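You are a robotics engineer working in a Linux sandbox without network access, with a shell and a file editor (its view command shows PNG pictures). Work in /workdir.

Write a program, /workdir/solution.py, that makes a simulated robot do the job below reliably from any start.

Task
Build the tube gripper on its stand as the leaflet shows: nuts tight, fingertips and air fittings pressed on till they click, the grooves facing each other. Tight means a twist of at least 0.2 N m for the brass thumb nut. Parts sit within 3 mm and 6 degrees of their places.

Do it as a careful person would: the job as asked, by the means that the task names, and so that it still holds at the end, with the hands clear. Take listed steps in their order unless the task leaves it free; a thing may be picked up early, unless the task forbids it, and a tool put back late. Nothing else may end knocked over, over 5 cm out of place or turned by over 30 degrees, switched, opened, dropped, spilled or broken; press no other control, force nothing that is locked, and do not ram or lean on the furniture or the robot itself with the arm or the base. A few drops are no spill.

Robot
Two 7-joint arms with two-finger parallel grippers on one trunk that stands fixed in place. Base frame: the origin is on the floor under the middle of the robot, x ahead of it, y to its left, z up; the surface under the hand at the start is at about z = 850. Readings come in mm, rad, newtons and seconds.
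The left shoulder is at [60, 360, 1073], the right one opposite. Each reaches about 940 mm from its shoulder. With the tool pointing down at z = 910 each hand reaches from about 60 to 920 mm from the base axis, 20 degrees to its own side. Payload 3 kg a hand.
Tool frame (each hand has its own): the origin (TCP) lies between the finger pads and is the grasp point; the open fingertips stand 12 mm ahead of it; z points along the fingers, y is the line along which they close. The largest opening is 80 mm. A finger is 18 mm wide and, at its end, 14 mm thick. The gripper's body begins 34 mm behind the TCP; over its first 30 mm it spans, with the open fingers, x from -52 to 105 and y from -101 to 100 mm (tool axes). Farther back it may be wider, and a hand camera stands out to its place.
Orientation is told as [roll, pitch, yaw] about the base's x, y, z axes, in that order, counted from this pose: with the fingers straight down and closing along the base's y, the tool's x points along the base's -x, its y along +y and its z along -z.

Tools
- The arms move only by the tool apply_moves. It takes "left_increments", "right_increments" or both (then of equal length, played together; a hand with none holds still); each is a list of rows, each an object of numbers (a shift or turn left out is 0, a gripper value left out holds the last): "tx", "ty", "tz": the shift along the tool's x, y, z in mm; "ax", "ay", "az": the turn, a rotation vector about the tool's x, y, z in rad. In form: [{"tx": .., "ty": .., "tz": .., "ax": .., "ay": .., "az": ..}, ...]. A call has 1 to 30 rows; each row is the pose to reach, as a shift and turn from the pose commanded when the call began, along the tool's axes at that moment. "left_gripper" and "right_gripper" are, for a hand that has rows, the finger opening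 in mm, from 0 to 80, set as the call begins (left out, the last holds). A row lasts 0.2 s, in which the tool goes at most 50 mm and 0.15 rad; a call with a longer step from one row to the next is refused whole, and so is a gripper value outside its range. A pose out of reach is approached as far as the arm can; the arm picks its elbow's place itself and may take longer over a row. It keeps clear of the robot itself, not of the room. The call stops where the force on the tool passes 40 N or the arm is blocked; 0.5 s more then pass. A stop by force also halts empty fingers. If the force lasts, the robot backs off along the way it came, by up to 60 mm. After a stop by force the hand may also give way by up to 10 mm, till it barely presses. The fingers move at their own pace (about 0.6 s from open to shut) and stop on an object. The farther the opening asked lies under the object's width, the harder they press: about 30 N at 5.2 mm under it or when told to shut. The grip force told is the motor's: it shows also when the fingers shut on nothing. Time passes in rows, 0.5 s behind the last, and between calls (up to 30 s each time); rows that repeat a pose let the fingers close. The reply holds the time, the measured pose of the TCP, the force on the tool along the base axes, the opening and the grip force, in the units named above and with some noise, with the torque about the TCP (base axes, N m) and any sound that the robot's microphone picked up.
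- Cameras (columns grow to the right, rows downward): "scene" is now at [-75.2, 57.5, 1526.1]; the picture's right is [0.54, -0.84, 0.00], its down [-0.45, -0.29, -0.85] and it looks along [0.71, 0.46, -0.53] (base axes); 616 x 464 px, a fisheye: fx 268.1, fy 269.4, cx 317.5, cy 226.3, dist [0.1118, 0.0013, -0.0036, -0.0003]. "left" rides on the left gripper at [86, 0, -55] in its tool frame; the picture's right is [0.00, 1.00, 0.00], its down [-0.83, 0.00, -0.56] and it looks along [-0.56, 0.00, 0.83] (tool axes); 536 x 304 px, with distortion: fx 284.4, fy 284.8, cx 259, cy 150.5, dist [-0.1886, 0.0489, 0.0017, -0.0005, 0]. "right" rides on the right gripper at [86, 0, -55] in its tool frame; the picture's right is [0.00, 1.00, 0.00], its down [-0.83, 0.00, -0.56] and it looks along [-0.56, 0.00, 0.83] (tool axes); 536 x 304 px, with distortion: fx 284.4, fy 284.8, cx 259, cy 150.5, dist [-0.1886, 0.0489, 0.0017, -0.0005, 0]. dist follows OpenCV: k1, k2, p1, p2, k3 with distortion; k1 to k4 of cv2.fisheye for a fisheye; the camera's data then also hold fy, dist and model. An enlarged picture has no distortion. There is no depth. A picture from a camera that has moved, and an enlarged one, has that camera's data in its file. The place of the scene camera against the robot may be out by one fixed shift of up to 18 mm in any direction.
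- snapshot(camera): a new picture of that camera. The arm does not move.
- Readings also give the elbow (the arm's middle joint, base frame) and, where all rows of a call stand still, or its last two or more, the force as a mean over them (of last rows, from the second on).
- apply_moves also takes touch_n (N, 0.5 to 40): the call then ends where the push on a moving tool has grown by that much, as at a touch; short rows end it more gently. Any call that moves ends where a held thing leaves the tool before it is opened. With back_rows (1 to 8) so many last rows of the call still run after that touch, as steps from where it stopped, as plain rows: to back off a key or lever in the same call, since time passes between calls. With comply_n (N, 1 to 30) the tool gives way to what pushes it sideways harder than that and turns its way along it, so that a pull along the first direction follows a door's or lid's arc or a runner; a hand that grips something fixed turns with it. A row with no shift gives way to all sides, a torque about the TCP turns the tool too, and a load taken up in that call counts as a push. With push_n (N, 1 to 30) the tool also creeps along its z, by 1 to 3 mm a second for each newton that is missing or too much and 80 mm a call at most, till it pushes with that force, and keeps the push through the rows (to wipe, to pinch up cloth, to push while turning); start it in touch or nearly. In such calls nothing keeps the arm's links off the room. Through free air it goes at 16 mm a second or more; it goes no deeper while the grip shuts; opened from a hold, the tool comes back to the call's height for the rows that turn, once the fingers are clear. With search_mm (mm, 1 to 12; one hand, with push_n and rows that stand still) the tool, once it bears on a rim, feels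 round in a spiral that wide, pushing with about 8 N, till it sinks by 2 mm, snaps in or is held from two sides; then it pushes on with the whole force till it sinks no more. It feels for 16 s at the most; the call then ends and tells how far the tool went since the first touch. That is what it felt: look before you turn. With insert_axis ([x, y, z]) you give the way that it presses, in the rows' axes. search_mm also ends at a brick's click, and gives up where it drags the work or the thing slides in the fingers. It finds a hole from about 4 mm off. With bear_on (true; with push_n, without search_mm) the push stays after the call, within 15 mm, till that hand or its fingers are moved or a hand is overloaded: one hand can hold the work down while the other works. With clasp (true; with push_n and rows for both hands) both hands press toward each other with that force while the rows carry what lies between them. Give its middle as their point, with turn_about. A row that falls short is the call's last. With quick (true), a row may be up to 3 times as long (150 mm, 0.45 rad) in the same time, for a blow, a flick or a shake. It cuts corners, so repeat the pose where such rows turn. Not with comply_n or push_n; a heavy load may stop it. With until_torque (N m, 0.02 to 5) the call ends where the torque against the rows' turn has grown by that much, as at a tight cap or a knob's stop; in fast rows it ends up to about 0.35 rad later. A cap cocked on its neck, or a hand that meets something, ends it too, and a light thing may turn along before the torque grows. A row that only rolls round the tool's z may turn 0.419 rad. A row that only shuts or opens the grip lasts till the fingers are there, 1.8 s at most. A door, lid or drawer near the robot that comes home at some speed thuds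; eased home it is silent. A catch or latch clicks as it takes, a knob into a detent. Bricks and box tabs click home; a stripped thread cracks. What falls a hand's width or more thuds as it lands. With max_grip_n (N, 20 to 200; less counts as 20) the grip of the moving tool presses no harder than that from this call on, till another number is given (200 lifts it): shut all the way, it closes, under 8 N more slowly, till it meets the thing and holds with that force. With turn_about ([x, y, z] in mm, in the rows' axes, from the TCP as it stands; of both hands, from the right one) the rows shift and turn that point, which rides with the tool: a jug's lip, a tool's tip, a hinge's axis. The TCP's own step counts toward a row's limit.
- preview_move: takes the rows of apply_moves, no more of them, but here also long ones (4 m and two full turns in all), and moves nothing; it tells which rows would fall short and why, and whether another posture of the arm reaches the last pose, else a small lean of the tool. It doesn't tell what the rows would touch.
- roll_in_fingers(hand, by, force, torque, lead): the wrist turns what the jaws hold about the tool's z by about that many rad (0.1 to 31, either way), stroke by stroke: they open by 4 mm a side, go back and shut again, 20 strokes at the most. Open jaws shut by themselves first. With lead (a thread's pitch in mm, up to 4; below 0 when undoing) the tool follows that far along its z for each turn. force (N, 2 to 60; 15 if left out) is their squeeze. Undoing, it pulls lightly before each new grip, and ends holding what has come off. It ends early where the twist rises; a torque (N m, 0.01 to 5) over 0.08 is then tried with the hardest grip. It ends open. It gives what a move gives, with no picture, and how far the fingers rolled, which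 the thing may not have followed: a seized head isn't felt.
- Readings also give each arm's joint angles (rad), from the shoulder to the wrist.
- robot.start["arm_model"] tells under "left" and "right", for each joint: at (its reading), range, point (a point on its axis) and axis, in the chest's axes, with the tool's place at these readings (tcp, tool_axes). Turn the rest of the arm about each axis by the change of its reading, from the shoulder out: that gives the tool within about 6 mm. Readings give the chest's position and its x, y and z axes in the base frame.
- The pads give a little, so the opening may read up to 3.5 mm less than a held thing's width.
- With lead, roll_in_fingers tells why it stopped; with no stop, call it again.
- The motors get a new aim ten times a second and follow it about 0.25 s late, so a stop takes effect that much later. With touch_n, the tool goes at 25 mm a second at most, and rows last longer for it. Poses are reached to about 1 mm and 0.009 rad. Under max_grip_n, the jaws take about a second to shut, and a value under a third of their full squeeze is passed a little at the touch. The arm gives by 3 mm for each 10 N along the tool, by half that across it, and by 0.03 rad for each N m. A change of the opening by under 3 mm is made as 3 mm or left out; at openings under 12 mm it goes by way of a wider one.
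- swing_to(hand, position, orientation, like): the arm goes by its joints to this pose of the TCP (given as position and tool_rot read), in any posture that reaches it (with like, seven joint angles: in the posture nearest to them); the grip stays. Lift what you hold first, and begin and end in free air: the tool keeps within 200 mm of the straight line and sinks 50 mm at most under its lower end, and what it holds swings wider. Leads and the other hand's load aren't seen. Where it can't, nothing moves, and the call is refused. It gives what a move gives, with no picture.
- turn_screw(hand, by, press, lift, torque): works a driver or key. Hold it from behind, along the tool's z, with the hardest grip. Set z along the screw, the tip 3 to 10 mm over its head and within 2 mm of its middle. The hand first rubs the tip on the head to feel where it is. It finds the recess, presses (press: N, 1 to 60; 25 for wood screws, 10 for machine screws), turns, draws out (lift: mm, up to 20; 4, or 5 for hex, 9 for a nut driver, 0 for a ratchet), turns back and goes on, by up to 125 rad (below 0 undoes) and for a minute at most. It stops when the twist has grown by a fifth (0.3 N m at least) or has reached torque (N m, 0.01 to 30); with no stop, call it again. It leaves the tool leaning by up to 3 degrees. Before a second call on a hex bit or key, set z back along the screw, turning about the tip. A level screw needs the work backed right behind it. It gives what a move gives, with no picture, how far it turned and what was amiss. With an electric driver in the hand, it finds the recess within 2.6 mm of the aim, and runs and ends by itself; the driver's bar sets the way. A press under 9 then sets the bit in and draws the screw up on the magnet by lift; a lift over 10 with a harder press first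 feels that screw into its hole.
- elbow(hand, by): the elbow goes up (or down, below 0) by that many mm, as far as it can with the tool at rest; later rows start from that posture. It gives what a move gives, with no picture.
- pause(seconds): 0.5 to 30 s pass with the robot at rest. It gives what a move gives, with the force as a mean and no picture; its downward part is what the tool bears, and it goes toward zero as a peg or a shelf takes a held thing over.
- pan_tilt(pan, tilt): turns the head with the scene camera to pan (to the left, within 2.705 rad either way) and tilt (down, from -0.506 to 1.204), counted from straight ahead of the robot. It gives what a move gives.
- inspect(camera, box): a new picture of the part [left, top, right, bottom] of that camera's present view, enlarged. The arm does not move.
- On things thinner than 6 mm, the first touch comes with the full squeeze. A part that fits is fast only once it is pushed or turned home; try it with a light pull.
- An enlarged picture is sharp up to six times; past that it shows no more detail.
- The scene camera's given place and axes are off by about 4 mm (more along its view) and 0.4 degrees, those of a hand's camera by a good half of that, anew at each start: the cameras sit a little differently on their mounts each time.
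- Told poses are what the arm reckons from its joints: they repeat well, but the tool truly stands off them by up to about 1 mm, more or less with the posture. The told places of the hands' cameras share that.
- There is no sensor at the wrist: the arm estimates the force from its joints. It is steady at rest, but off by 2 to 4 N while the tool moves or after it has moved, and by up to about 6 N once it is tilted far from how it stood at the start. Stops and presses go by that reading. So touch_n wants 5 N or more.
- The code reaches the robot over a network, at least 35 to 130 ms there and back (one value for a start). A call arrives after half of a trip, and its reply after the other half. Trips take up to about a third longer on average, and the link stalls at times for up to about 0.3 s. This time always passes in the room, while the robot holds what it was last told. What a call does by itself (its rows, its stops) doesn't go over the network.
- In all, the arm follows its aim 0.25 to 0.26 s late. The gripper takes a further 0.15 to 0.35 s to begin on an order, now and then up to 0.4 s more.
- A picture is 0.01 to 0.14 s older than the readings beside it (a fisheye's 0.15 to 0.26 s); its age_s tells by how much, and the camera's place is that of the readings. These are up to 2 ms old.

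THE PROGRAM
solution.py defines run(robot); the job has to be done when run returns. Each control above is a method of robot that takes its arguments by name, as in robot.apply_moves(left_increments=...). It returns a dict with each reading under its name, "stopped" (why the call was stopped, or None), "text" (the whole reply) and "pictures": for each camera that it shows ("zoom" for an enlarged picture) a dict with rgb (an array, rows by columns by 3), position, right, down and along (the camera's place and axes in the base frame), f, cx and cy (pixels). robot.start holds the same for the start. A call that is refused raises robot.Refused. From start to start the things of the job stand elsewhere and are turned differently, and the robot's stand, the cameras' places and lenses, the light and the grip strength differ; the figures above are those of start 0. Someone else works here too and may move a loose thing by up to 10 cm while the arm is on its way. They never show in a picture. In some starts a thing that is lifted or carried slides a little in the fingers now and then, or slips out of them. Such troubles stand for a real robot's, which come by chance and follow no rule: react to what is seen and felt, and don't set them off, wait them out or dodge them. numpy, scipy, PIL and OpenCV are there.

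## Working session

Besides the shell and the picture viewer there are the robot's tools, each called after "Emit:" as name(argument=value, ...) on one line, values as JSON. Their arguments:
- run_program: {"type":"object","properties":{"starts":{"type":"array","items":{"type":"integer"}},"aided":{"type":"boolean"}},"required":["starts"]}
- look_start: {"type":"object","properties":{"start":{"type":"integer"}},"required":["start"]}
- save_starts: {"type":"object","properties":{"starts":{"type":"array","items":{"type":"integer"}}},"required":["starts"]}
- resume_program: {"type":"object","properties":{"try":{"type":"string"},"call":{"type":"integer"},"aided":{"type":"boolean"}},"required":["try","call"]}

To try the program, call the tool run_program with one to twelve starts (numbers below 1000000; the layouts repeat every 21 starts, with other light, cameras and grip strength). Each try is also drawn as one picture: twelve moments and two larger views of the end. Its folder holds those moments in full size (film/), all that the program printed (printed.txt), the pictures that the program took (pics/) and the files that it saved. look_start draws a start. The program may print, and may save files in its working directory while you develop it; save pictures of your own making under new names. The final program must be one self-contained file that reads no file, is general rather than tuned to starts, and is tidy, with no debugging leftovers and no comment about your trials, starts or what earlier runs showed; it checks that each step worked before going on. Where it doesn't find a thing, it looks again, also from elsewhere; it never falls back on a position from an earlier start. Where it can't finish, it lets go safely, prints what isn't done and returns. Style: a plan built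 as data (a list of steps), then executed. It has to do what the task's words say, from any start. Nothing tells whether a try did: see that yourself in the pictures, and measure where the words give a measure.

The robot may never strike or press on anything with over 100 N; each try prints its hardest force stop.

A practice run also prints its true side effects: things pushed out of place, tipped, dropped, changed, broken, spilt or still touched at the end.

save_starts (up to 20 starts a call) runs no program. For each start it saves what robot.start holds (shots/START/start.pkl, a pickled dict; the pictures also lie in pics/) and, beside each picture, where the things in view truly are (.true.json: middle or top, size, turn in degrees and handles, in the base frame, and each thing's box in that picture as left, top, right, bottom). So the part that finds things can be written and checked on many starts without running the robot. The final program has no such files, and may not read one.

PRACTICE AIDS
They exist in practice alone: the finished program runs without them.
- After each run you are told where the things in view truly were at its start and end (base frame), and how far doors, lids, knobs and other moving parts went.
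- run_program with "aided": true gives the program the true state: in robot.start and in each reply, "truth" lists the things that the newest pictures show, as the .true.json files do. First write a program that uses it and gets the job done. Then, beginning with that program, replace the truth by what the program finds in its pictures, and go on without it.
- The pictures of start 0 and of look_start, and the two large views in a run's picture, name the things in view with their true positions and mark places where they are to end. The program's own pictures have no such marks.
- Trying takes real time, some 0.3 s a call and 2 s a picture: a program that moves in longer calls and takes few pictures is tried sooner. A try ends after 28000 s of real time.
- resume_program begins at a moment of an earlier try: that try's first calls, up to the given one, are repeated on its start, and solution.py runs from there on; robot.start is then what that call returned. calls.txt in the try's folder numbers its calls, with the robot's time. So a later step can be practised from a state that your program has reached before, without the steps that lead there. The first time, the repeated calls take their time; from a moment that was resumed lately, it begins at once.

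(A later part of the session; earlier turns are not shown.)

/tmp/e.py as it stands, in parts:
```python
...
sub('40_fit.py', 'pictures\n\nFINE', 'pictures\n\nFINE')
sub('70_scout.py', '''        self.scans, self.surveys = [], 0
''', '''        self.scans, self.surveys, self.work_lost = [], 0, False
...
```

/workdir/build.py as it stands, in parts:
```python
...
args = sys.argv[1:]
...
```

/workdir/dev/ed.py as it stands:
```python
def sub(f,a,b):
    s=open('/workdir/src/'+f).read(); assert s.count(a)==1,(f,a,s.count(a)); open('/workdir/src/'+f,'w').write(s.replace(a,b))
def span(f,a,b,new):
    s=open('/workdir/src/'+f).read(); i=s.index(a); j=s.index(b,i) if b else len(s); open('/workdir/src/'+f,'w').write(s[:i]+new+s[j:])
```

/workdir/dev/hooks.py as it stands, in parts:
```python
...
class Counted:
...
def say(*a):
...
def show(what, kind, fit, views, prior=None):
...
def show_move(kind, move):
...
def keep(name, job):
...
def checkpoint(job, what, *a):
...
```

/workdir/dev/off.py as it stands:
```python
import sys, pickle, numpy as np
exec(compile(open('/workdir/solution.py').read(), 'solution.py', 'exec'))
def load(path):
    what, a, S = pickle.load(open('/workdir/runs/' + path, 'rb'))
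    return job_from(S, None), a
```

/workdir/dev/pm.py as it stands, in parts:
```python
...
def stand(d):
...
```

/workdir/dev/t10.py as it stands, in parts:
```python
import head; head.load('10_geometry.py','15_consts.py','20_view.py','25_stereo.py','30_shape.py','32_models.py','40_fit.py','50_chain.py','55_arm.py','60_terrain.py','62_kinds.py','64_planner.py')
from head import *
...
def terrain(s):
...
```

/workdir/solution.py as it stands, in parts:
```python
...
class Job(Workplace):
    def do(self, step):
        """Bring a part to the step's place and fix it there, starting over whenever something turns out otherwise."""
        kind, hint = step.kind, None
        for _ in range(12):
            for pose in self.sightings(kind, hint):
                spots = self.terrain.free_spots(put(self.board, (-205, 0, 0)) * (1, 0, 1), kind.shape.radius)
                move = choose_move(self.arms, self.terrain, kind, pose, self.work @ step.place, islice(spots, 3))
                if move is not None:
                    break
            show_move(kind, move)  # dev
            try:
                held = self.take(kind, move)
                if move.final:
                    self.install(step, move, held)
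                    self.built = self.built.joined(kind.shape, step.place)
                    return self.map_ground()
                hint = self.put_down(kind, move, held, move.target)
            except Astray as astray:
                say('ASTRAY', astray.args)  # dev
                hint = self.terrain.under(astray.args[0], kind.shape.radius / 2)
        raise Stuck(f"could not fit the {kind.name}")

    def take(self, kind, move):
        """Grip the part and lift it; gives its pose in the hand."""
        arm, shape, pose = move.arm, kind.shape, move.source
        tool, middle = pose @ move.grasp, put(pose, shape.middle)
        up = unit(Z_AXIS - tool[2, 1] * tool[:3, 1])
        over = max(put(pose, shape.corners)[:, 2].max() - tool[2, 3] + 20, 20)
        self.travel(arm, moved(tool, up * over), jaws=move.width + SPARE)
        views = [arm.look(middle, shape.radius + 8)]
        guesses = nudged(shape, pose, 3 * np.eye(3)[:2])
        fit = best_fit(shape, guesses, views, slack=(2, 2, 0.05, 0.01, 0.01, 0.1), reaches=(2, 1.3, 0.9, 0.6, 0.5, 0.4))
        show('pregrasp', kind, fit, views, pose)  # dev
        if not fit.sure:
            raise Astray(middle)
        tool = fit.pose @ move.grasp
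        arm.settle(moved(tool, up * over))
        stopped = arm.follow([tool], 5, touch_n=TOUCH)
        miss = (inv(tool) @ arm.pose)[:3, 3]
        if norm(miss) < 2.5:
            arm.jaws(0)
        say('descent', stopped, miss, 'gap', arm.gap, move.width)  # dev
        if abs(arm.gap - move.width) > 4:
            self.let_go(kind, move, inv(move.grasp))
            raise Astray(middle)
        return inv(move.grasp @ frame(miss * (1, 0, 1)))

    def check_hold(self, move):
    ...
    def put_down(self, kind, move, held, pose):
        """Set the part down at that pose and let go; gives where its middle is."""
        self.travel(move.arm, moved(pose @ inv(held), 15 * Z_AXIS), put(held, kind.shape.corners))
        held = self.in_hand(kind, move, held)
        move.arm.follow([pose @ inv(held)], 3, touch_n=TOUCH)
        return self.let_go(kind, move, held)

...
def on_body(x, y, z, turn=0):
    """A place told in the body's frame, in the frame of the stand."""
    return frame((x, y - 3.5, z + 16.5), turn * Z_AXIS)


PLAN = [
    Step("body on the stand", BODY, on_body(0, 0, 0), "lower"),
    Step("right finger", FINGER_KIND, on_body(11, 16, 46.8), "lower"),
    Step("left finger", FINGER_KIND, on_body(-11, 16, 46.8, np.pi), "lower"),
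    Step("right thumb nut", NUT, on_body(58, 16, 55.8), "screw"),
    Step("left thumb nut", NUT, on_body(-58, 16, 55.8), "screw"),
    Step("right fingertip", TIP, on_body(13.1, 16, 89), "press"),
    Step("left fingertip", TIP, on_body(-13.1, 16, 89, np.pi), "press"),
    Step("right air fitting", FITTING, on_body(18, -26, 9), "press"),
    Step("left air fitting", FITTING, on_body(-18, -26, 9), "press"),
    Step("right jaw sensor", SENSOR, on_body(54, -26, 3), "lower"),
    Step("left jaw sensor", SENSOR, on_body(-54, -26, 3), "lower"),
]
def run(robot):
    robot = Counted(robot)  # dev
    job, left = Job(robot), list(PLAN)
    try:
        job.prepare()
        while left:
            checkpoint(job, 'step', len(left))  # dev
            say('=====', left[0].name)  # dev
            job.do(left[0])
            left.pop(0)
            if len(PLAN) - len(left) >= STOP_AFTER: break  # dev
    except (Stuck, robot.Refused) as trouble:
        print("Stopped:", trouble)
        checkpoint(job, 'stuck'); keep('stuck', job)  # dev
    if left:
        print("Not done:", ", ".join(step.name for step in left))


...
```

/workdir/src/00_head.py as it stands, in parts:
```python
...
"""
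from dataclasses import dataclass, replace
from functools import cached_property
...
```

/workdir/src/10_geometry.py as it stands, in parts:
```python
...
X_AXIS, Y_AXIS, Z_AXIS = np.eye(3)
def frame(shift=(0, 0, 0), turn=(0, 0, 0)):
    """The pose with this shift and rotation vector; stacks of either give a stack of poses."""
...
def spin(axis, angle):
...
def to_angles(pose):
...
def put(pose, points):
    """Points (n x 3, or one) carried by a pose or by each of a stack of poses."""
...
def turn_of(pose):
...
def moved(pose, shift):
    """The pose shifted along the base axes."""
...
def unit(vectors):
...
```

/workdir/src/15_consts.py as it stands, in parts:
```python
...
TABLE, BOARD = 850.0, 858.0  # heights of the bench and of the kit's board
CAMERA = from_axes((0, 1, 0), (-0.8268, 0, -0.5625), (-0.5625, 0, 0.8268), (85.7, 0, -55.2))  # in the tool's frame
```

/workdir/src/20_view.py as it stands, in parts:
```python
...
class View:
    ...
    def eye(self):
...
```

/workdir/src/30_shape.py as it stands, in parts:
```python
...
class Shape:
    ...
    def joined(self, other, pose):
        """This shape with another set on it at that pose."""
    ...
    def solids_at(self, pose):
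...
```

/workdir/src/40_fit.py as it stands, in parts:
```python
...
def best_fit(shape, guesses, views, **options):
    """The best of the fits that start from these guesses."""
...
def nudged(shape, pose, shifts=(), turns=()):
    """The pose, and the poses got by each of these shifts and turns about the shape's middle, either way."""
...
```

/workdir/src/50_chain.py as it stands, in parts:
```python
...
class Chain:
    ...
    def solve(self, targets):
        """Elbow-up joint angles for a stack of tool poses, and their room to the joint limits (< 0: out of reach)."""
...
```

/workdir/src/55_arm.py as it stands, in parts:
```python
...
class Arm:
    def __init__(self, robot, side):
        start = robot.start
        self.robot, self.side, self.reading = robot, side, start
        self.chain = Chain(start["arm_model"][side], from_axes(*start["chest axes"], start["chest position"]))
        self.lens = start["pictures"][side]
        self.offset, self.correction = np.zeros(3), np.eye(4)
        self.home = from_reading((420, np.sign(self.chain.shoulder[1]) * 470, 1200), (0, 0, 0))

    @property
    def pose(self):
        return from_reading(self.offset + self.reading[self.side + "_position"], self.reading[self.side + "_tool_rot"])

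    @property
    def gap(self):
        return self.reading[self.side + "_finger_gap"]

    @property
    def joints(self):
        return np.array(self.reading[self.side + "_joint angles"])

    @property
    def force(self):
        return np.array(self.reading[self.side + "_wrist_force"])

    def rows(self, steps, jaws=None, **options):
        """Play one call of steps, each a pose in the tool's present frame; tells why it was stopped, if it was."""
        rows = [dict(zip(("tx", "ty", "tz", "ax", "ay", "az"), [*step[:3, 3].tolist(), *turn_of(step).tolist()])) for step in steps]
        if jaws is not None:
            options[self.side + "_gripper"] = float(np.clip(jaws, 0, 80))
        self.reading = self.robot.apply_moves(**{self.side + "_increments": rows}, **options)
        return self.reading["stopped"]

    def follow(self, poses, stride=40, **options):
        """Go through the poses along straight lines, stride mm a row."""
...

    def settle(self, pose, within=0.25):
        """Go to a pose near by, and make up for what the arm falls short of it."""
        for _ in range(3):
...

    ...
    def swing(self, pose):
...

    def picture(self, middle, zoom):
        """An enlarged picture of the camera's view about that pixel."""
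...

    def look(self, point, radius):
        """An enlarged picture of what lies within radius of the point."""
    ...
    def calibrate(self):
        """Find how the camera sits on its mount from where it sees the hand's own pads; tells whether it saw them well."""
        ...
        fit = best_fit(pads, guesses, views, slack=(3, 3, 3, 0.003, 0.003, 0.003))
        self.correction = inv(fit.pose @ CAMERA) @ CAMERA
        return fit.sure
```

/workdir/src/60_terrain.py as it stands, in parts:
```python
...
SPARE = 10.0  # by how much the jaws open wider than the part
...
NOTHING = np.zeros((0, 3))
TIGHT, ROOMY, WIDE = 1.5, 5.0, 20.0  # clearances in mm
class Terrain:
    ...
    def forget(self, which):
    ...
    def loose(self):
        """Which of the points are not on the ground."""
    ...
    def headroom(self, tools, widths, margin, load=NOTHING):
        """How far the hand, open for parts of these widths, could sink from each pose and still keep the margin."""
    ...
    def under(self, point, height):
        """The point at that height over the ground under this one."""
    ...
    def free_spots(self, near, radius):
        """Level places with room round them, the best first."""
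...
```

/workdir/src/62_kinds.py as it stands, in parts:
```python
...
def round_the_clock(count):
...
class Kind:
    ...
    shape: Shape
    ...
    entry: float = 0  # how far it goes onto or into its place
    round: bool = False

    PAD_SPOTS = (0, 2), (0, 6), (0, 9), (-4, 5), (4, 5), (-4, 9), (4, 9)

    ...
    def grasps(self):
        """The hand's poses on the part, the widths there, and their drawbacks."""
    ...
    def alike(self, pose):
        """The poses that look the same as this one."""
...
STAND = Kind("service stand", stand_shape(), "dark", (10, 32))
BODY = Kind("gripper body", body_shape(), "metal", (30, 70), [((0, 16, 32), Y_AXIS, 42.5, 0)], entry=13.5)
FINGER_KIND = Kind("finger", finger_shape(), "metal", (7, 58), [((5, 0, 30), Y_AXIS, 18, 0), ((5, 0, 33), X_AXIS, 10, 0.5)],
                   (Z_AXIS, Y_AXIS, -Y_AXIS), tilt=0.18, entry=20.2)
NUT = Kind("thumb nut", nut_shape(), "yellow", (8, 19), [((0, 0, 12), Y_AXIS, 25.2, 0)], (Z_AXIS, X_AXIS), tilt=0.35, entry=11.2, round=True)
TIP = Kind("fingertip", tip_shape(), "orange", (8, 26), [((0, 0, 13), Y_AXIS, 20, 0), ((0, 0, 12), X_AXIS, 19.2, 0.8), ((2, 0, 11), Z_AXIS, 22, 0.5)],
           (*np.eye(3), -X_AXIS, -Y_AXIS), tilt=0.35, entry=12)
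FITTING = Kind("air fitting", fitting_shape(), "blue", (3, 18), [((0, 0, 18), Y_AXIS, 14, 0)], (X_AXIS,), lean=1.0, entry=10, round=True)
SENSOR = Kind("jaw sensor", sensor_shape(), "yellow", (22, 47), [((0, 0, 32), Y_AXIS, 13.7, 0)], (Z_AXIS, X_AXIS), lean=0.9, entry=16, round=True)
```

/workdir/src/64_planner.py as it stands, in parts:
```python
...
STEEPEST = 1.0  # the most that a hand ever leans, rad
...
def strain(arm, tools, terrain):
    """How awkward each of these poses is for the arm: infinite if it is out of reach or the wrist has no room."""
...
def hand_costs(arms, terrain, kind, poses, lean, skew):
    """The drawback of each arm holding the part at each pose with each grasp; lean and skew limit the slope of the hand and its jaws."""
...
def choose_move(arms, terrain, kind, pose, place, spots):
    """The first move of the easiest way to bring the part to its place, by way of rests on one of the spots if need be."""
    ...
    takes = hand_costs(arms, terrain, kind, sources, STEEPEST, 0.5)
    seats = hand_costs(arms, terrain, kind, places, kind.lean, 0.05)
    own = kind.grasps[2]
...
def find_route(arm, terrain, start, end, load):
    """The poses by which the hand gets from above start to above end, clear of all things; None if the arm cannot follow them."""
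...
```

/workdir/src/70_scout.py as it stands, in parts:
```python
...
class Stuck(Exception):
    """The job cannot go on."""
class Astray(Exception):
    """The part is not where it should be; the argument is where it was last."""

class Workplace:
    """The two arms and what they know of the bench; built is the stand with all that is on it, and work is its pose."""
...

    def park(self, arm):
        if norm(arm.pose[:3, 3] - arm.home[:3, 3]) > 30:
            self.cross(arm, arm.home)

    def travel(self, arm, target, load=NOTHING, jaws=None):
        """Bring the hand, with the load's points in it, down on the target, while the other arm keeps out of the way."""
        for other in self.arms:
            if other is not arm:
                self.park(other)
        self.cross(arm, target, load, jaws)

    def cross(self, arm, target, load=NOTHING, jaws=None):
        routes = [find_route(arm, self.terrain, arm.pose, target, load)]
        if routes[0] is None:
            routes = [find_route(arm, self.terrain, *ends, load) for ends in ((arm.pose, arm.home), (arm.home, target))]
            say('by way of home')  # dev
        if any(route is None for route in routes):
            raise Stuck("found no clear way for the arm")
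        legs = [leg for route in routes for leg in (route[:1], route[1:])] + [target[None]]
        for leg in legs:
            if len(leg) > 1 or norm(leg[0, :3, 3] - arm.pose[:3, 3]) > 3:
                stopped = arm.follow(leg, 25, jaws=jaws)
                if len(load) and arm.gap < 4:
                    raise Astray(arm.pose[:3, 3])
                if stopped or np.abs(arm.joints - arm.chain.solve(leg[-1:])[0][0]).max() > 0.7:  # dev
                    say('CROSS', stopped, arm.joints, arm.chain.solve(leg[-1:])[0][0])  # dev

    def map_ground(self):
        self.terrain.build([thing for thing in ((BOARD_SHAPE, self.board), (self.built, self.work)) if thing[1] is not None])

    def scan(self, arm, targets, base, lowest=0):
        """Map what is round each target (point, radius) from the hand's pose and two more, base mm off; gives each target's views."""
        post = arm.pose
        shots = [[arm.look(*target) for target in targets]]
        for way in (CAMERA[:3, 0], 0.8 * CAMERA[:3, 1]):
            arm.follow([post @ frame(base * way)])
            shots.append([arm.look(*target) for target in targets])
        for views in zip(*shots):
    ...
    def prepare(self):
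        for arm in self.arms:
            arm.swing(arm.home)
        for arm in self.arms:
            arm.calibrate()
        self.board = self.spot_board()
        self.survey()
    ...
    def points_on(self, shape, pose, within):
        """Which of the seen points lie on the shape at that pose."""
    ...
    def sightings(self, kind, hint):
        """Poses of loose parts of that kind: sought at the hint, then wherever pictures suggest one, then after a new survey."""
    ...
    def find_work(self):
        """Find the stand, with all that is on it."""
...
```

```bash
cd /workdir/dev && cat > /tmp/e1.py <<'EOF'
from ed import *
# ---- arm
sub('55_arm.py', '''        self.offset, self.correction = np.zeros(3), np.eye(4)
''', '''        self.offset, self.correction, self.clicks = np.zeros(3), np.eye(4), 0
''')
sub('55_arm.py', '''    @property
    def force(self):
        return np.array(self.reading[self.side + "_wrist_force"])
''', '''    @property
    def holding(self):
        return self.gap > 4 and self.reading[self.side + "_grasp_force"] > 10

    def at(self, pose, within):
        """Whether the hand is within so many mm of the pose, and turned to match."""
        miss = inv(self.pose) @ pose
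        return norm(miss[:3, 3]) < within and norm(turn_of(miss)) < within / 50
''')
sub('55_arm.py', '''        return self.reading["stopped"]
''', '''        self.clicks += any(sound in str(self.reading.get("heard")) for sound in ("snap", "click"))
        return self.reading["stopped"]
''')
span('55_arm.py', '    def settle(', '    def picture(', '''    def settle(self, pose):
        """Go to a pose near by, and make up for what the arm falls short of it."""
        for _ in range(3):
            if self.follow([pose], 15) or self.at(pose, 0.3):
                break

    def jaws(self, gap):
        self.rows([np.eye(4)] * 3, gap)

    def roll(self, angle, pace=0.38, **options):
        """Turn the hand about its own axis, by pace a row."""
        count = int(abs(angle) / pace) + 1
        return self.rows(spin(Z_AXIS, angle * np.arange(1, count + 1) / count), **options)

    def go_home(self):
        """Swing to the home pose by the joints, which also brings them back to their easiest posture."""
        like = self.chain.solve(self.home[None])[0][0]
        if np.abs(self.joints - like).max() > 0.4 or not self.at(self.home, 10):
            self.robot.swing_to(hand=self.side, position=self.home[:3, 3].tolist(), orientation=to_angles(self.home).tolist(), like=like.tolist())
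            self.reading = self.robot.pause(seconds=0.5)
            say('swung', self.side, self.joints)  # dev

''')
sub('55_arm.py', '''        self.correction = inv(fit.pose @ CAMERA) @ CAMERA
        return fit.sure''', '''        say('calibrate', fit.share)  # dev
        if fit.sure:
            self.correction = inv(fit.pose @ CAMERA) @ CAMERA
        return fit.sure''')
# ---- kinds
sub('62_kinds.py', '''    round: bool = False
''', '''    proud: float = 0  # how far short of its place it stops till it is made fast
    round: bool = False
''')
sub('62_kinds.py', 'tilt=0.35, entry=11.2, round=True', 'tilt=0.35, entry=11.2, proud=6.3, round=True')
sub('62_kinds.py', 'tilt=0.35, entry=12)', 'tilt=0.35, entry=12, proud=4.5)')
sub('62_kinds.py', '[((0, 0, 18), Y_AXIS, 14, 0)], (X_AXIS,), lean=1.0, entry=10, round=True)', '[((0, 0, 18), Y_AXIS, 14, 0), ((0, 0, 20.5), Y_AXIS, 14, 0.3)],\n               (X_AXIS,), lean=1.0, entry=10, proud=3, round=True)')
sub('64_planner.py', 'seats = hand_costs(arms, terrain, kind, places, kind.lean, 0.05)', 'seats = hand_costs(arms, terrain, kind, moved(places, kind.proud * Z_AXIS), kind.lean, 0.05)')
# ---- scout
span('70_scout.py', '    def park(', '    def map_ground', '''    def park(self, arm):
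        if not arm.at(arm.home, 30):
            self.cross(arm, arm.home)

    def travel(self, arm, target, load=NOTHING, jaws=None):
        """Bring the hand, with the load's points in it, down on the target, while the other arm keeps out of the way."""
        for other in self.arms:
            if other is not arm:
                self.park(other)
        self.cross(arm, target, load, jaws)

    def cross(self, arm, target, load=NOTHING, jaws=None):
        """Go to the target directly or, failing that, by way of the arm's home."""
        for stations in ([target], [arm.home, target]):
            if all(self.hop(arm, station, load, jaws) for station in stations):
                return
            say('by way of home')  # dev
        raise Stuck("found no clear way for the arm")

    def hop(self, arm, target, load, jaws):
        """Go up, across and down to the target; tells whether the hand got there."""
        route = find_route(arm, self.terrain, arm.pose, target, load)
        if route is None:
            return False
        for leg in (route[:1], route[1:], target[None]):
            stopped = None if len(leg) == 1 and arm.at(leg[0], 3) else arm.follow(leg, 25, jaws=jaws)
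            if len(load):
                check_hold(arm)
            if stopped or not arm.at(leg[-1], 8):
                say('HOP', stopped, (arm.pose - leg[-1])[:3, 3], turn_of(inv(arm.pose) @ leg[-1]), arm.joints, arm.chain.solve(leg[-1:])[0][0])  # dev
                return False
        if target is arm.home:
            with suppress(self.robot.Refused):
                arm.go_home()
        return True

''')
sub('70_scout.py', '''class Workplace:''', '''def check_hold(arm):
    if not arm.holding:
        raise Astray(arm.pose[:3, 3])


class Workplace:''')
sub('70_scout.py', '''            arm.swing(arm.home)
        for arm in self.arms:
            arm.calibrate()
''', '''            arm.go_home()
        for arm in self.arms:
            for turn in (0.5, -0.5, 0):
                if arm.calibrate():
                    break
                arm.follow([arm.home @ spin(Z_AXIS, turn)])
''')
sub('00_head.py', 'from dataclasses', 'from contextlib import suppress\nfrom dataclasses')
EOF
cat > ../src/80_job.py <<'EOF'
# ---------------------------------------------------------------- handling the parts

TOUCH = 7.0  # N
TWIST = 0.22  # N m
STROKE = 1.8  # rad by which the hand turns a nut between two grips


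@dataclass
class Step:
    name: str
    kind: Kind
    place: np.ndarray  # in the stand's frame
    fix: str = ""  # "screw" or "press", if the part has to be made fast

    @property
    def seat(self):
        """Where the part is to be when the hand that brought it lets go."""
        return moved(self.place, (self.fix == "screw") * self.kind.proud * Z_AXIS)


class Job(Workplace):
    def do(self, step):
        self.bring(step)
        if step.fix == "screw":
            self.tighten(step)
        self.built = self.built.joined(step.kind.shape, step.place)
        self.map_ground()

    def bring(self, step):
        """Get a part to the step's seat, starting over whenever something turns out otherwise."""
        kind, hint = step.kind, None
        for _ in range(14):
            for pose in self.sightings(kind, hint):
                if self.seated(step, pose):
                    return
                spots = self.terrain.free_spots(put(self.board, (-205, 0, 0)) * (1, 0, 1), kind.shape.radius)
                move = choose_move(self.arms, self.terrain, kind, pose, self.work @ step.place, islice(spots, 3))
                if move is not None:
                    break
                say('NO MOVE'); checkpoint(self, 'nomove', PLAN.index(step), pose)  # dev
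            show_move(kind, move)  # dev
            try:
                hint = self.carry_out(step, move)
                if hint is None:
                    return
            except Astray as astray:
                say('ASTRAY', astray.args)  # dev
                hint = self.terrain.under(astray.args[0], kind.shape.radius / 2)
            if self.work_lost:
                self.find_work()
        raise Stuck(f"could not fit the {kind.name}")

    def carry_out(self, step, move):
        """Make the move, or put the part back if it cannot be made; gives where the part is, or None once it is on its seat."""
        kind = step.kind
        self.take(kind, move)
        try:
            if not move.final:
                return self.put_down(kind, move, move.target)
            if self.install(step, move):
                return None
        except Stuck:
            if not move.arm.holding:
                raise
        say('PUT BACK')  # dev
        return self.put_down(kind, move, move.source)

    def seated(self, step, pose):
        """Whether a part at this pose is on the step's seat."""
        off, middle = inv(self.work @ step.seat) @ pose, step.kind.shape.middle
        turn = np.arccos(min(off[2, 2], 1)) if step.kind.round else norm(turn_of(off))
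        return norm(put(off, middle) - middle) < 2.5 and turn < 0.08

    def take(self, kind, move):
        """Look at the part once more from just above it, and grip it."""
        arm, shape, pose = move.arm, kind.shape, move.source
        tool, middle = pose @ move.grasp, put(pose, shape.middle)
        over = unit(Z_AXIS - tool[2, 1] * tool[:3, 1]) * max(put(pose, shape.corners)[:, 2].max() - tool[2, 3] + 20, 20)
        self.travel(arm, moved(tool, over), jaws=move.width + SPARE)
        views = [self.look(arm, middle, shape.radius + 8)]
        guesses = nudged(shape, pose, 3 * np.eye(3)[:2])
        fit = best_fit(shape, guesses, views, slack=(2, 2, 0.05, 0.01, 0.01, 0.1), reaches=FINE)
        show('pregrasp', kind, fit, views, pose)  # dev
        if not fit.sure:
            raise Astray(middle)
        tool = fit.pose @ move.grasp
        arm.settle(moved(tool, over))
        arm.follow([tool], 5, touch_n=TOUCH)
        miss = (inv(tool) @ arm.pose)[:3, 3]
        if norm(miss) < 2.5:
            arm.jaws(0)
        say('descent', arm.reading['stopped'], miss, 'gap', arm.gap, move.width)  # dev
        move.grasp = move.grasp @ frame(miss * (1, 0, 1))
        if not arm.holding or abs(arm.gap - move.width) > 4:
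            raise Astray(self.let_go(kind, move))

    def check_grasp(self, kind, move):
        """Correct the grasp to how the camera shows the part in the hand now."""
        check_hold(move.arm)
        tool, shape = move.arm.pose, kind.shape
        pose = tool @ inv(move.grasp)
        views = [self.look(move.arm, put(pose, shape.middle), shape.radius + 5)]
        _, y, z = tool[:3, :3].T
        guesses = nudged(shape, pose, [2 * z, 4 * z], [0.15 * y])
        fit = best_fit(shape, guesses, views, slack=(0.6, 1, 0.8, 0.02, 0.08, 0.02), axes=tool[:3, :3], reaches=FINE[1:])
        show('in hand', kind, fit, views, pose)  # dev
        if fit.sure:
            move.grasp = inv(fit.pose) @ tool

    def put_down(self, kind, move, pose):
        """Set the part down at that pose and let go; gives where its middle is."""
        self.travel(move.arm, moved(pose @ move.grasp, 15 * Z_AXIS), put(inv(move.grasp), kind.shape.corners))
        self.check_grasp(kind, move)
        move.arm.follow([pose @ move.grasp], 3, touch_n=TOUCH)
        return self.let_go(kind, move)

    def let_go(self, kind, move):
        """Open the hand and lift it clear; gives where the part's middle is."""
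        arm = move.arm
        pose = arm.pose @ inv(move.grasp)
        arm.jaws(move.width + SPARE)
        arm.follow([moved(arm.pose, max(put(pose, kind.shape.corners)[:, 2].max() - arm.pose[2, 3] + 25, 25) * Z_AXIS)], 15)
        return put(pose, kind.shape.middle)

    def sight_work(self, view):
        """Correct the pose of the work from this view; tells whether it is about where it was."""
        guesses = nudged(self.built, self.work, 2 * np.eye(3)[:2])
        fit = best_fit(self.built, guesses, [view], slack=(2, 2, 0.05, 0.001, 0.001, 0.02), reaches=FINE[:-1])
        show('work', replace(STAND, shape=self.built), fit, [view], self.work)  # dev
        if fit.sure:
            self.work = fit.pose
            self.map_ground()
        return fit.sure

    def install(self, step, move):
        """Set the held part on its seat and let go; tells whether it went in, and still holds it if not."""
        kind, arm, clicks = step.kind, move.arm, move.arm.clicks
        place = inv(self.work) @ move.target
        for _ in range(3):
            home = self.line_up(kind, move, place)
            if home is None:
                return False
            checkpoint(self, 'over', step, move, None, home)  # dev
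            if self.lower(kind, arm, home):
                break
        else:
            return False
        if step.fix == "press":
            self.press(arm, clicks)
        middle = self.let_go(kind, move)
        if arm.clicks != clicks: self.shows_seated(step, arm)  # dev
        if arm.clicks == clicks and not self.shows_seated(step, arm):
            raise Astray(middle)
        return True

    def line_up(self, kind, move, place):
        """Sight the work past the held part and bring the part over its place; gives the hand's pose with the part home, if it can take it."""
        arm, shape, held = move.arm, kind.shape, inv(move.grasp)
        load, target = put(held, shape.corners), self.work @ place
        aside = 0.8 * shape.radius * np.sign(put(held, shape.middle)[1] + 1e-3) * Y_AXIS
        beside = moved(target @ move.grasp @ frame(aside), (kind.entry + 10) * Z_AXIS)
        beside[2, 3] -= min(self.terrain.headroom(beside[None], move.width, ROOMY, load)[0], 0)
        self.travel(arm, beside, load)
        view = arm.look(put(target, kind.entry * Z_AXIS), max(45, shape.radius))
        view.blinds += shape.solids_at(arm.pose @ held)
        if not self.sight_work(view):
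            self.work_lost = True
            return None
        arm.follow([moved(self.work @ place @ move.grasp, (arm.pose - target @ move.grasp)[2, 3] * Z_AXIS)], 15)
        self.check_grasp(kind, move)
        home = self.work @ place @ move.grasp
        say('room', self.terrain.headroom(home[None], move.width, 0)[0])  # dev
        if self.terrain.headroom(home[None], move.width, 0)[0] < -kind.proud - 3:
            return None
        arm.settle(moved(home, (kind.entry + 3) * Z_AXIS))
        return home

    def lower(self, kind, arm, home):
        """Lower the hand towards home, feeling round if the part rests on a rim; tells whether it went in."""
        def is_in():
            check_hold(arm)
            return arm.pose[2, 3] - home[2, 3] < kind.proud + 2.5

        arm.follow([moved(home, -2 * Z_AXIS)], 2, touch_n=TOUCH)
        say('lower', arm.reading['stopped'], (arm.pose - home)[:3, 3], arm.reading[arm.side + '_wrist_force'])  # dev
        if not is_in():
            arm.rows([np.eye(4)] * 3, push_n=11, search_mm=4, insert_axis=(-arm.pose[2, :3]).tolist())
            say('search', (arm.pose - home)[:3, 3], arm.reading['text'].split(']')[-1].replace('\n', ' | ')[:250])  # dev
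        return is_in()

    def press(self, arm, clicks):
        """Push the held part down, harder and harder, till there is one more click; then take the push off."""
        top, down, pushed = arm.pose[2, 3], -arm.pose[2, :3], 0.0
        while arm.clicks == clicks and pushed < 14 and not arm.rows([frame(2 * down)] * 3):
            pushed += 2
            say('push', pushed, top - arm.pose[2, 3], arm.reading[arm.side + '_wrist_force'], arm.reading.get('heard'))  # dev
        arm.rows([frame(-max(pushed - top + arm.pose[2, 3], 0) * down)] * 2)

    def shows_seated(self, step, arm):
        """Whether the arm's camera shows a part on the step's seat."""
        shape = step.kind.shape
        view = arm.look(put(self.work @ step.seat, shape.middle), max(45, shape.radius + 10))
        pads, view.blinds = view.blinds, view.blinds + shape.solids_at(self.work @ step.seat)
        self.sight_work(view)
        view.blinds, seat = pads + self.built.solids_at(self.work), self.work @ step.seat
        fit = best_fit(shape, nudged(shape, seat, [2 * Z_AXIS, 4 * Z_AXIS]), [view], slack=(0.2, 0.2, 2, 0.03, 0.03, 0.03), reaches=FINE[1:])
        show('seat', step.kind, fit, [view], seat)  # dev
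        return fit.sure and self.seated(step, fit.pose)

    def tighten(self, step):
        """Turn the nut down, in strokes that keep the hand clear of the finger, till it sinks no more and stands the twist."""
        shape, place = step.kind.shape, self.work @ step.place
        starts = place @ frame(20 * Z_AXIS) @ round_the_clock(2) @ spin(Y_AXIS, np.pi) @ spin(Z_AXIS, -STROKE / 2)
        sweep = spin(Z_AXIS, np.linspace(0, STROKE, 7))
        arm, start = min(product(self.arms, starts), key=lambda option: strain(option[0], option[1] @ sweep, self.terrain).max()
                         + 5 * (self.terrain.headroom(option[1] @ sweep, 25, TIGHT).min() < 0) + norm(option[0].pose - option[1]) / 200)
        self.travel(arm, moved(start, 25 * Z_AXIS), jaws=34)
        arm.follow([start], 4, touch_n=TOUCH)
        pose = self.work @ step.seat
        for count in range(12):
            arm.settle(start)
            views = [arm.look(put(pose, shape.middle), 22)]
            fit = best_fit(shape, nudged(shape, pose, [1.5 * Z_AXIS]), views, slack=(0.02, 1, 2, 0.01, 0.01, 0.01), axes=start[:3, :3], reaches=FINE[1:])
            show('nut', step.kind, fit, views, pose)  # dev
            if not fit.sure:
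                break
            sunk, pose = pose[2, 3] - fit.pose[2, 3], fit.pose
            down = count > 0 and sunk < 0.45 and pose[2, 3] - place[2, 3] < 2.5
            if down and any(self.stroke(arm, pace=0.1, until_torque=TWIST) for _ in range(4)):
                return arm.follow([moved(arm.pose, 30 * Z_AXIS)], 15)
            for _ in range(4):
                self.stroke(arm)
        arm.follow([moved(arm.pose, 30 * Z_AXIS)], 15)
        raise Stuck("could not tighten the thumb nut")

    def stroke(self, arm, **options):
        """Grip the nut, turn it, let go and turn back; tells whether the turn was stopped."""
        start = arm.pose
        arm.jaws(0)
        stopped = arm.roll(STROKE, **options)
        if options: say('proof', stopped, turn_of(inv(start) @ arm.pose)[2])  # dev
        arm.jaws(34)
        arm.roll(turn_of(inv(arm.pose) @ start)[2])
        return stopped

    def clear_off(self):
        """Set down whatever a hand still holds, and bring both hands home."""
        for arm in self.arms:
            with suppress(Stuck, self.robot.Refused):
                if arm.holding:
                    arm.follow([moved(arm.pose, (TABLE - arm.pose[2, 3]) * Z_AXIS)], 5, touch_n=TOUCH)
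                    arm.jaws(arm.gap + SPARE)
                self.park(arm)


def on_body(x, y, z, turn=0):
    """A place told in the body's frame, in the frame of the stand."""
    return frame((x, y - 3.5, z + 16.5), turn * Z_AXIS)


PLAN = [
    Step("body on the stand", BODY, on_body(0, 0, 0)),
    Step("right finger", FINGER_KIND, on_body(11, 16, 46.8)),
    Step("left finger", FINGER_KIND, on_body(-11, 16, 46.8, np.pi)),
    Step("right thumb nut", NUT, on_body(58, 16, 56), "screw"),
    Step("left thumb nut", NUT, on_body(-58, 16, 56), "screw"),
    Step("right fingertip", TIP, on_body(13.1, 16, 89), "press"),
    Step("left fingertip", TIP, on_body(-13.1, 16, 89, np.pi), "press"),
    Step("right air fitting", FITTING, on_body(18, -26, 9), "press"),
    Step("left air fitting", FITTING, on_body(-18, -26, 9), "press"),
    Step("right jaw sensor", SENSOR, on_body(54, -26, 3)),
    Step("left jaw sensor", SENSOR, on_body(-54, -26, 3)),
]


def run(robot):
    robot = Counted(robot)  # dev
    job, left = Job(robot), list(PLAN)
    try:
        job.prepare()
        while left:
            checkpoint(job, 'step', len(PLAN) - len(left))  # dev
            say('=====', left[0].name)  # dev
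            if len(PLAN) - len(left) in SKIP: left.pop(0); continue  # dev
            job.do(left[0])
            left.pop(0)
    except (Stuck, robot.Refused) as trouble:
        print("Stopped:", trouble)
        checkpoint(job, 'stuck'); keep('stuck', job)  # dev
    job.clear_off()
    print("Not done: " + ", ".join(step.name for step in left) if left else "The gripper is built.")
EOF
echo 'export PYTHONPATH=/workdir/dev' >> ~/.bashrc; export PYTHONPATH=/workdir/dev; python /tmp/e1.py && python /tmp/e.py; cd ..; python build.py;  python /tmp/t.py
```

```text
1649 linesTraceback (most recent call last):
  File "/tmp/t.py", line 1, in <module>
    exec(open('/workdir/dev/off.py').read())
    ~~~~^^^^^^^^^^^^^^^^^^^^^^^^^^^^^^^^^^^^
  File "<string>", line 2, in <module>
  File "solution.py", line 11, in <module>
    import cv2
ModuleNotFoundError: No module named 'cv2'
```

```bash
sed -i '/^export PYTHONPATH=\/workdir\/dev$/d' ~/.bashrc; tail -3 ~/.bashrc; echo "PP=$PYTHONPATH"; cd /workdir; cat > dev/e.sh <<'EOF'
#!/bin/bash
# runs an edit script from stdin with sub/span at hand
cd /workdir/dev && { echo 'from ed import *'; cat; } | python -
EOF
chmod +x dev/e.sh; python /tmp/t.py
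```

```text
   0     0s move right final width 14 tcp in part [-8.4  0.  25.6] pick [ 57. 161.] put [-35.  12.] to [644. 126. 884.] up [-0. -0.  1.] cpu 1 mem 129
0.6613798141479492
   0     0s move right final width 14 tcp in part [-8.4  0.  25.6] pick [ 57. 161.] put [-35.  12.] to [646. 162. 884.] up [-0. -0.  1.] cpu 1 mem 129
0.5214669704437256
1.2190513610839844
1.2225852012634277
[-8.58 -8.58 -8.59 -8.59 -8.59 -8.59 -8.59] [np.float64(0.2069079778163042), np.float64(inf)]
[-8.58 -8.58 -8.59 -8.59 -8.59 -8.59 -8.59] [np.float64(inf), np.float64(0.17799975482837882)]
[ 4.96  7.42  7.43 16.4   7.4   7.41  4.95] [np.float64(0.22481853954813308), np.float64(inf)]
[ 4.96  7.42  7.43 16.4   7.4   7.41  4.95] [np.float64(inf), np.float64(inf)]
```

```bash
cd /workdir; cat > /tmp/t.py <<'EOF'
exec(open('/workdir/dev/off.py').read())
job, a = load('019_start2/state/0623_step.pkl')
pose = pickle.load(open('/workdir/runs/019_start2/fits/0645_examine.pkl', 'rb'))[2]
kind = FITTING
job.terrain.forget(job.points_on(kind.shape, pose, 6))
pose = moved(pose, -1.0 * Z_AXIS)
print(pose, put(pose, kind.shape.middle))
P = job.terrain.points; near = (norm(P[:, :2] - pose[:2, 3], axis=1) < 50) & job.terrain.loose(); print(near.sum(), P[near][:10])
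takes = hand_costs(job.arms, job.terrain, kind, kind.alike(pose), STEEPEST, 0.5)
print(np.isfinite(takes).sum((1, 2)))
seats = hand_costs(job.arms, job.terrain, kind, moved(kind.alike(job.work @ PLAN[7].place), 3 * Z_AXIS), 1.0, 0.05)
G = kind.grasps[0]
for a in (0, 1):
  for g in np.nonzero(np.isfinite(seats[a].min(0)))[0]:
    print(a, g, G[g][:3, 3], 'z', G[g][:3, 2], 'x', G[g][:3, 0], seats[a, :, g].min(), takes[a, :, g].min())
print(list(islice(job.terrain.free_spots(put(job.board, (-205, 0, 0)) * (1, 0, 1), kind.shape.radius), 3)))
EOF
python /tmp/t.py | cut -c1-150 | head -90
```

```text
[[   0.02   -0.29    0.96  563.26]
 [  -0.01   -0.96   -0.29 -169.18]
 [   1.     -0.     -0.02  857.67]
 [   0.      0.      0.      1.  ]] [ 576.66 -173.25  857.36]
2 [[ 552.72 -152.29  863.3 ]
 [ 556.2  -150.66  863.2 ]]
[0 0]
0 119 [-3.44  0.   22.91] z [ 0.57  0.   -0.82] x [-0.82  0.   -0.57] 3.3629072 inf
0 120 [-3.   0.  23.2] z [ 0.5   0.   -0.87] x [-0.87  0.   -0.5 ] 3.120012 inf
0 128 [ 1.04  0.   23.91] z [-0.17  0.   -0.98] x [-0.98  0.    0.17] 1.8027763 inf
0 132 [ 3.   0.  23.2] z [-0.5   0.   -0.87] x [-0.87  0.    0.5 ] 3.2093787 inf
0 133 [ 3.44  0.   22.91] z [-0.57  0.   -0.82] x [-0.82  0.    0.57] 3.376415 inf
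0 191 [-5.16  0.   25.37] z [ 0.57  0.   -0.82] x [-0.82  0.   -0.57] 2.1124713 inf
0 192 [-4.5   0.   25.79] z [ 0.5   0.   -0.87] x [-0.87  0.   -0.5 ] 1.6623566 inf
0 203 [ 3.8   0.   26.16] z [-0.42  0.   -0.91] x [-0.91  0.    0.42] 1.327215 inf
0 204 [ 4.5   0.   25.79] z [-0.5   0.   -0.87] x [-0.87  0.    0.5 ] 1.6884886 inf
0 205 [ 5.16  0.   25.37] z [-0.57  0.   -0.82] x [-0.82  0.    0.57] 1.8946309 inf
0 206 [ 5.79  0.   24.89] z [-0.64  0.   -0.77] x [-0.77  0.    0.64] 1.9617525 inf
0 207 [ 6.36  0.   24.36] z [-0.71  0.   -0.71] x [-0.71  0.    0.71] 2.0156157 inf
0 208 [ 6.89  0.   23.79] z [-0.77  0.   -0.64] x [-0.64  0.    0.77] 2.2286456 inf
0 209 [ 7.37  0.   23.16] z [-0.82  0.   -0.57] x [-0.57  0.    0.82] 2.443109 inf
0 276 [-0.96  0.   24.33] z [-0.5   0.   -0.87] x [-0.87  0.    0.5 ] 3.0144923 inf
0 277 [-0.41  0.   24.39] z [-0.57  0.   -0.82] x [-0.82  0.    0.57] 3.2097936 inf
0 278 [ 0.15  0.   24.4 ] z [-0.64  0.   -0.77] x [-0.77  0.    0.64] 3.1885886 inf
0 280 [ 1.26  0.   24.28] z [-0.77  0.   -0.64] x [-0.64  0.    0.77] 1.6951008 inf
0 281 [ 1.8   0.   24.14] z [-0.82  0.   -0.57] x [-0.57  0.    0.82] 1.3927352 inf
0 334 [-0.15  0.   24.4 ] z [ 0.64  0.   -0.77] x [-0.77  0.   -0.64] 3.3497498 inf
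0 335 [ 0.41  0.   24.39] z [ 0.57  0.   -0.82] x [-0.82  0.   -0.57] 3.1909938 inf
0 407 [-8.44  0.   23.08] z [ 0.57  0.   -0.82] x [-0.82  0.   -0.57] 3.3025477 inf
0 409 [-7.43  0.   24.47] z [ 0.42  0.   -0.91] x [-0.91  0.   -0.42] 1.9722009 inf
0 419 [ 0.18  0.   27.85] z [-0.42  0.   -0.91] x [-0.91  0.    0.42] 1.6279137 inf
0 420 [ 1.04  0.   27.79] z [-0.5   0.   -0.87] x [-0.87  0.    0.5 ] 2.1472256 inf
0 421 [ 1.89  0.   27.67] z [-0.57  0.   -0.82] x [-0.82  0.    0.57] 2.316553 inf
0 422 [ 2.72  0.   27.47] z [-0.64  0.   -0.77] x [-0.77  0.    0.64] 2.1207917 inf
0 423 [ 3.54  0.   27.19] z [-0.71  0.   -0.71] x [-0.71  0.    0.71] 1.819125 inf
0 424 [ 4.32  0.   26.85] z [-0.77  0.   -0.64] x [-0.64  0.    0.77] 1.7070339 inf
0 425 [ 5.08  0.   26.44] z [-0.82  0.   -0.57] x [-0.57  0.    0.82] 0.9938641 inf
0 478 [-2.72  0.   27.47] z [ 0.64  0.   -0.77] x [-0.77  0.   -0.64] 2.536654 inf
0 479 [-1.89  0.   27.67] z [ 0.57  0.   -0.82] x [-0.82  0.   -0.57] 2.3555293 inf
0 480 [-1.04  0.   27.79] z [ 0.5   0.   -0.87] x [-0.87  0.   -0.5 ] 2.202439 inf
0 493 [ 8.44  0.   23.08] z [-0.57  0.   -0.82] x [-0.82  0.    0.57] 2.001749 inf
0 622 [-3.86  0.   25.1 ] z [ 0.64  0.   -0.77] x [-0.77  0.   -0.64] 3.1282659 inf
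0 623 [-3.44  0.   25.41] z [ 0.57  0.   -0.82] x [-0.82  0.   -0.57] 2.5335982 inf
0 624 [-3.   0.  25.7] z [ 0.5   0.   -0.87] x [-0.87  0.   -0.5 ] 2.214313 inf
0 632 [ 1.04  0.   26.41] z [-0.17  0.   -0.98] x [-0.98  0.    0.17] 1.8027763 inf
0 635 [ 2.54  0.   25.94] z [-0.42  0.   -0.91] x [-0.91  0.    0.42] 2.0234735 inf
0 636 [ 3.   0.  25.7] z [-0.5   0.   -0.87] x [-0.87  0.    0.5 ] 2.240445 inf
0 637 [ 3.44  0.   25.41] z [-0.57  0.   -0.82] x [-0.82  0.    0.57] 2.3157578 inf
0 638 [ 3.86  0.   25.1 ] z [-0.64  0.   -0.77] x [-0.77  0.    0.64] 2.2665176 inf
0 639 [ 4.24  0.   24.74] z [-0.71  0.   -0.71] x [-0.71  0.    0.71] 2.219373 inf
0 640 [ 4.6   0.   24.36] z [-0.77  0.   -0.64] x [-0.64  0.    0.77] 2.3299804 inf
0 641 [ 4.91  0.   23.94] z [-0.82  0.   -0.57] x [-0.57  0.    0.82] 1.3862549 inf
0 694 [-5.79  0.   27.39] z [ 0.64  0.   -0.77] x [-0.77  0.   -0.64] 2.5525346 inf
0 695 [-5.16  0.   27.87] z [ 0.57  0.   -0.82] x [-0.82  0.   -0.57] 1.4874737 inf
0 696 [-4.5   0.   28.29] z [ 0.5   0.   -0.87] x [-0.87  0.   -0.5 ] 1.0373591 inf
0 703 [ 0.78  0.   29.47] z [-0.09  0.   -1.  ] x [-1.    0.    0.09] 0.7393109 inf
0 704 [ 1.56  0.   29.36] z [-0.17  0.   -0.98] x [-0.98  0.    0.17] 1.8027763 inf
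0 707 [ 3.8   0.   28.66] z [-0.42  0.   -0.91] x [-0.91  0.    0.42] 0.7022174 inf
0 708 [ 4.5   0.   28.29] z [-0.5   0.   -0.87] x [-0.87  0.    0.5 ] 1.063491 inf
0 709 [ 5.16  0.   27.87] z [-0.57  0.   -0.82] x [-0.82  0.    0.57] 1.2696334 inf
0 710 [ 5.79  0.   27.39] z [-0.64  0.   -0.77] x [-0.77  0.    0.64] 1.336755 inf
0 711 [ 6.36  0.   26.86] z [-0.71  0.   -0.71] x [-0.71  0.    0.71] 1.3906182 inf
0 712 [ 6.89  0.   26.29] z [-0.77  0.   -0.64] x [-0.64  0.    0.77] 1.603648 inf
0 713 [ 7.37  0.   25.66] z [-0.82  0.   -0.57] x [-0.57  0.    0.82] 1.8181115 inf
0 768 [-5.96  0.   22.83] z [ 0.5   0.   -0.87] x [-0.87  0.   -0.5 ] 2.214313 inf
0 779 [-1.51  0.   26.72] z [-0.42  0.   -0.91] x [-0.91  0.    0.42] 1.994024 inf
0 780 [-0.96  0.   26.83] z [-0.5   0.   -0.87] x [-0.87  0.    0.5 ] 2.3894947 inf
0 781 [-0.41  0.   26.89] z [-0.57  0.   -0.82] x [-0.82  0.    0.57] 2.5847962 inf
0 782 [ 0.15  0.   26.9 ] z [-0.64  0.   -0.77] x [-0.77  0.    0.64] 2.5635912 inf
0 784 [ 1.26  0.   26.78] z [-0.77  0.   -0.64] x [-0.64  0.    0.77] 1.3832068 inf
0 785 [ 1.8   0.   26.64] z [-0.82  0.   -0.57] x [-0.57  0.    0.82] 1.0500586 inf
0 838 [-0.15  0.   26.9 ] z [ 0.64  0.   -0.77] x [-0.77  0.   -0.64] 2.7247524 inf
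0 839 [ 0.41  0.   26.89] z [ 0.57  0.   -0.82] x [-0.82  0.   -0.57] 2.5659962 inf
0 852 [ 5.96  0.   22.83] z [-0.5   0.   -0.87] x [-0.87  0.    0.5 ] 2.240445 inf
0 911 [-8.44  0.   25.58] z [ 0.57  0.   -0.82] x [-0.82  0.   -0.57] 2.4983974 inf
0 912 [-7.96  0.   26.29] z [ 0.5   0.   -0.87] x [-0.87  0.   -0.5 ] 1.9745787 inf
0 913 [-7.43  0.   26.97] z [ 0.42  0.   -0.91] x [-0.91  0.   -0.42] 1.9722009 inf
0 920 [-2.38  0.   30.06] z [-0.17  0.   -0.98] x [-0.98  0.    0.17] 0.381774 inf
0 922 [-0.68  0.   30.33] z [-0.34  0.   -0.94] x [-0.94  0.    0.34] 0.8682098 inf
0 923 [ 0.18  0.   30.35] z [-0.42  0.   -0.91] x [-0.91  0.    0.42] 1.2453238 inf
0 924 [ 1.04  0.   30.29] z [-0.5   0.   -0.87] x [-0.87  0.    0.5 ] 1.6978507 inf
0 925 [ 1.89  0.   30.17] z [-0.57  0.   -0.82] x [-0.82  0.    0.57] 1.8109245 inf
0 926 [ 2.72  0.   29.97] z [-0.64  0.   -0.77] x [-0.77  0.    0.64] 1.495794 inf
0 927 [ 3.54  0.   29.69] z [-0.71  0.   -0.71] x [-0.71  0.    0.71] 1.1941274 inf
0 928 [ 4.32  0.   29.35] z [-0.77  0.   -0.64] x [-0.64  0.    0.77] 1.0820363 inf
0 929 [ 5.08  0.   28.94] z [-0.82  0.   -0.57] x [-0.57  0.    0.82] 0.9938641 inf
0 982 [-2.72  0.   29.97] z [ 0.64  0.   -0.77] x [-0.77  0.   -0.64] 1.983203 inf
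0 983 [-1.89  0.   30.17] z [ 0.57  0.   -0.82] x [-0.82  0.   -0.57] 1.8490559 inf
0 984 [-1.04  0.   30.29] z [ 0.5   0.   -0.87] x [-0.87  0.   -0.5 ] 2.202439 inf
0 991 [ 4.77  0.   29.12] z [-0.09  0.   -1.  ] x [-1.    0.    0.09] 0.8109043 inf
```

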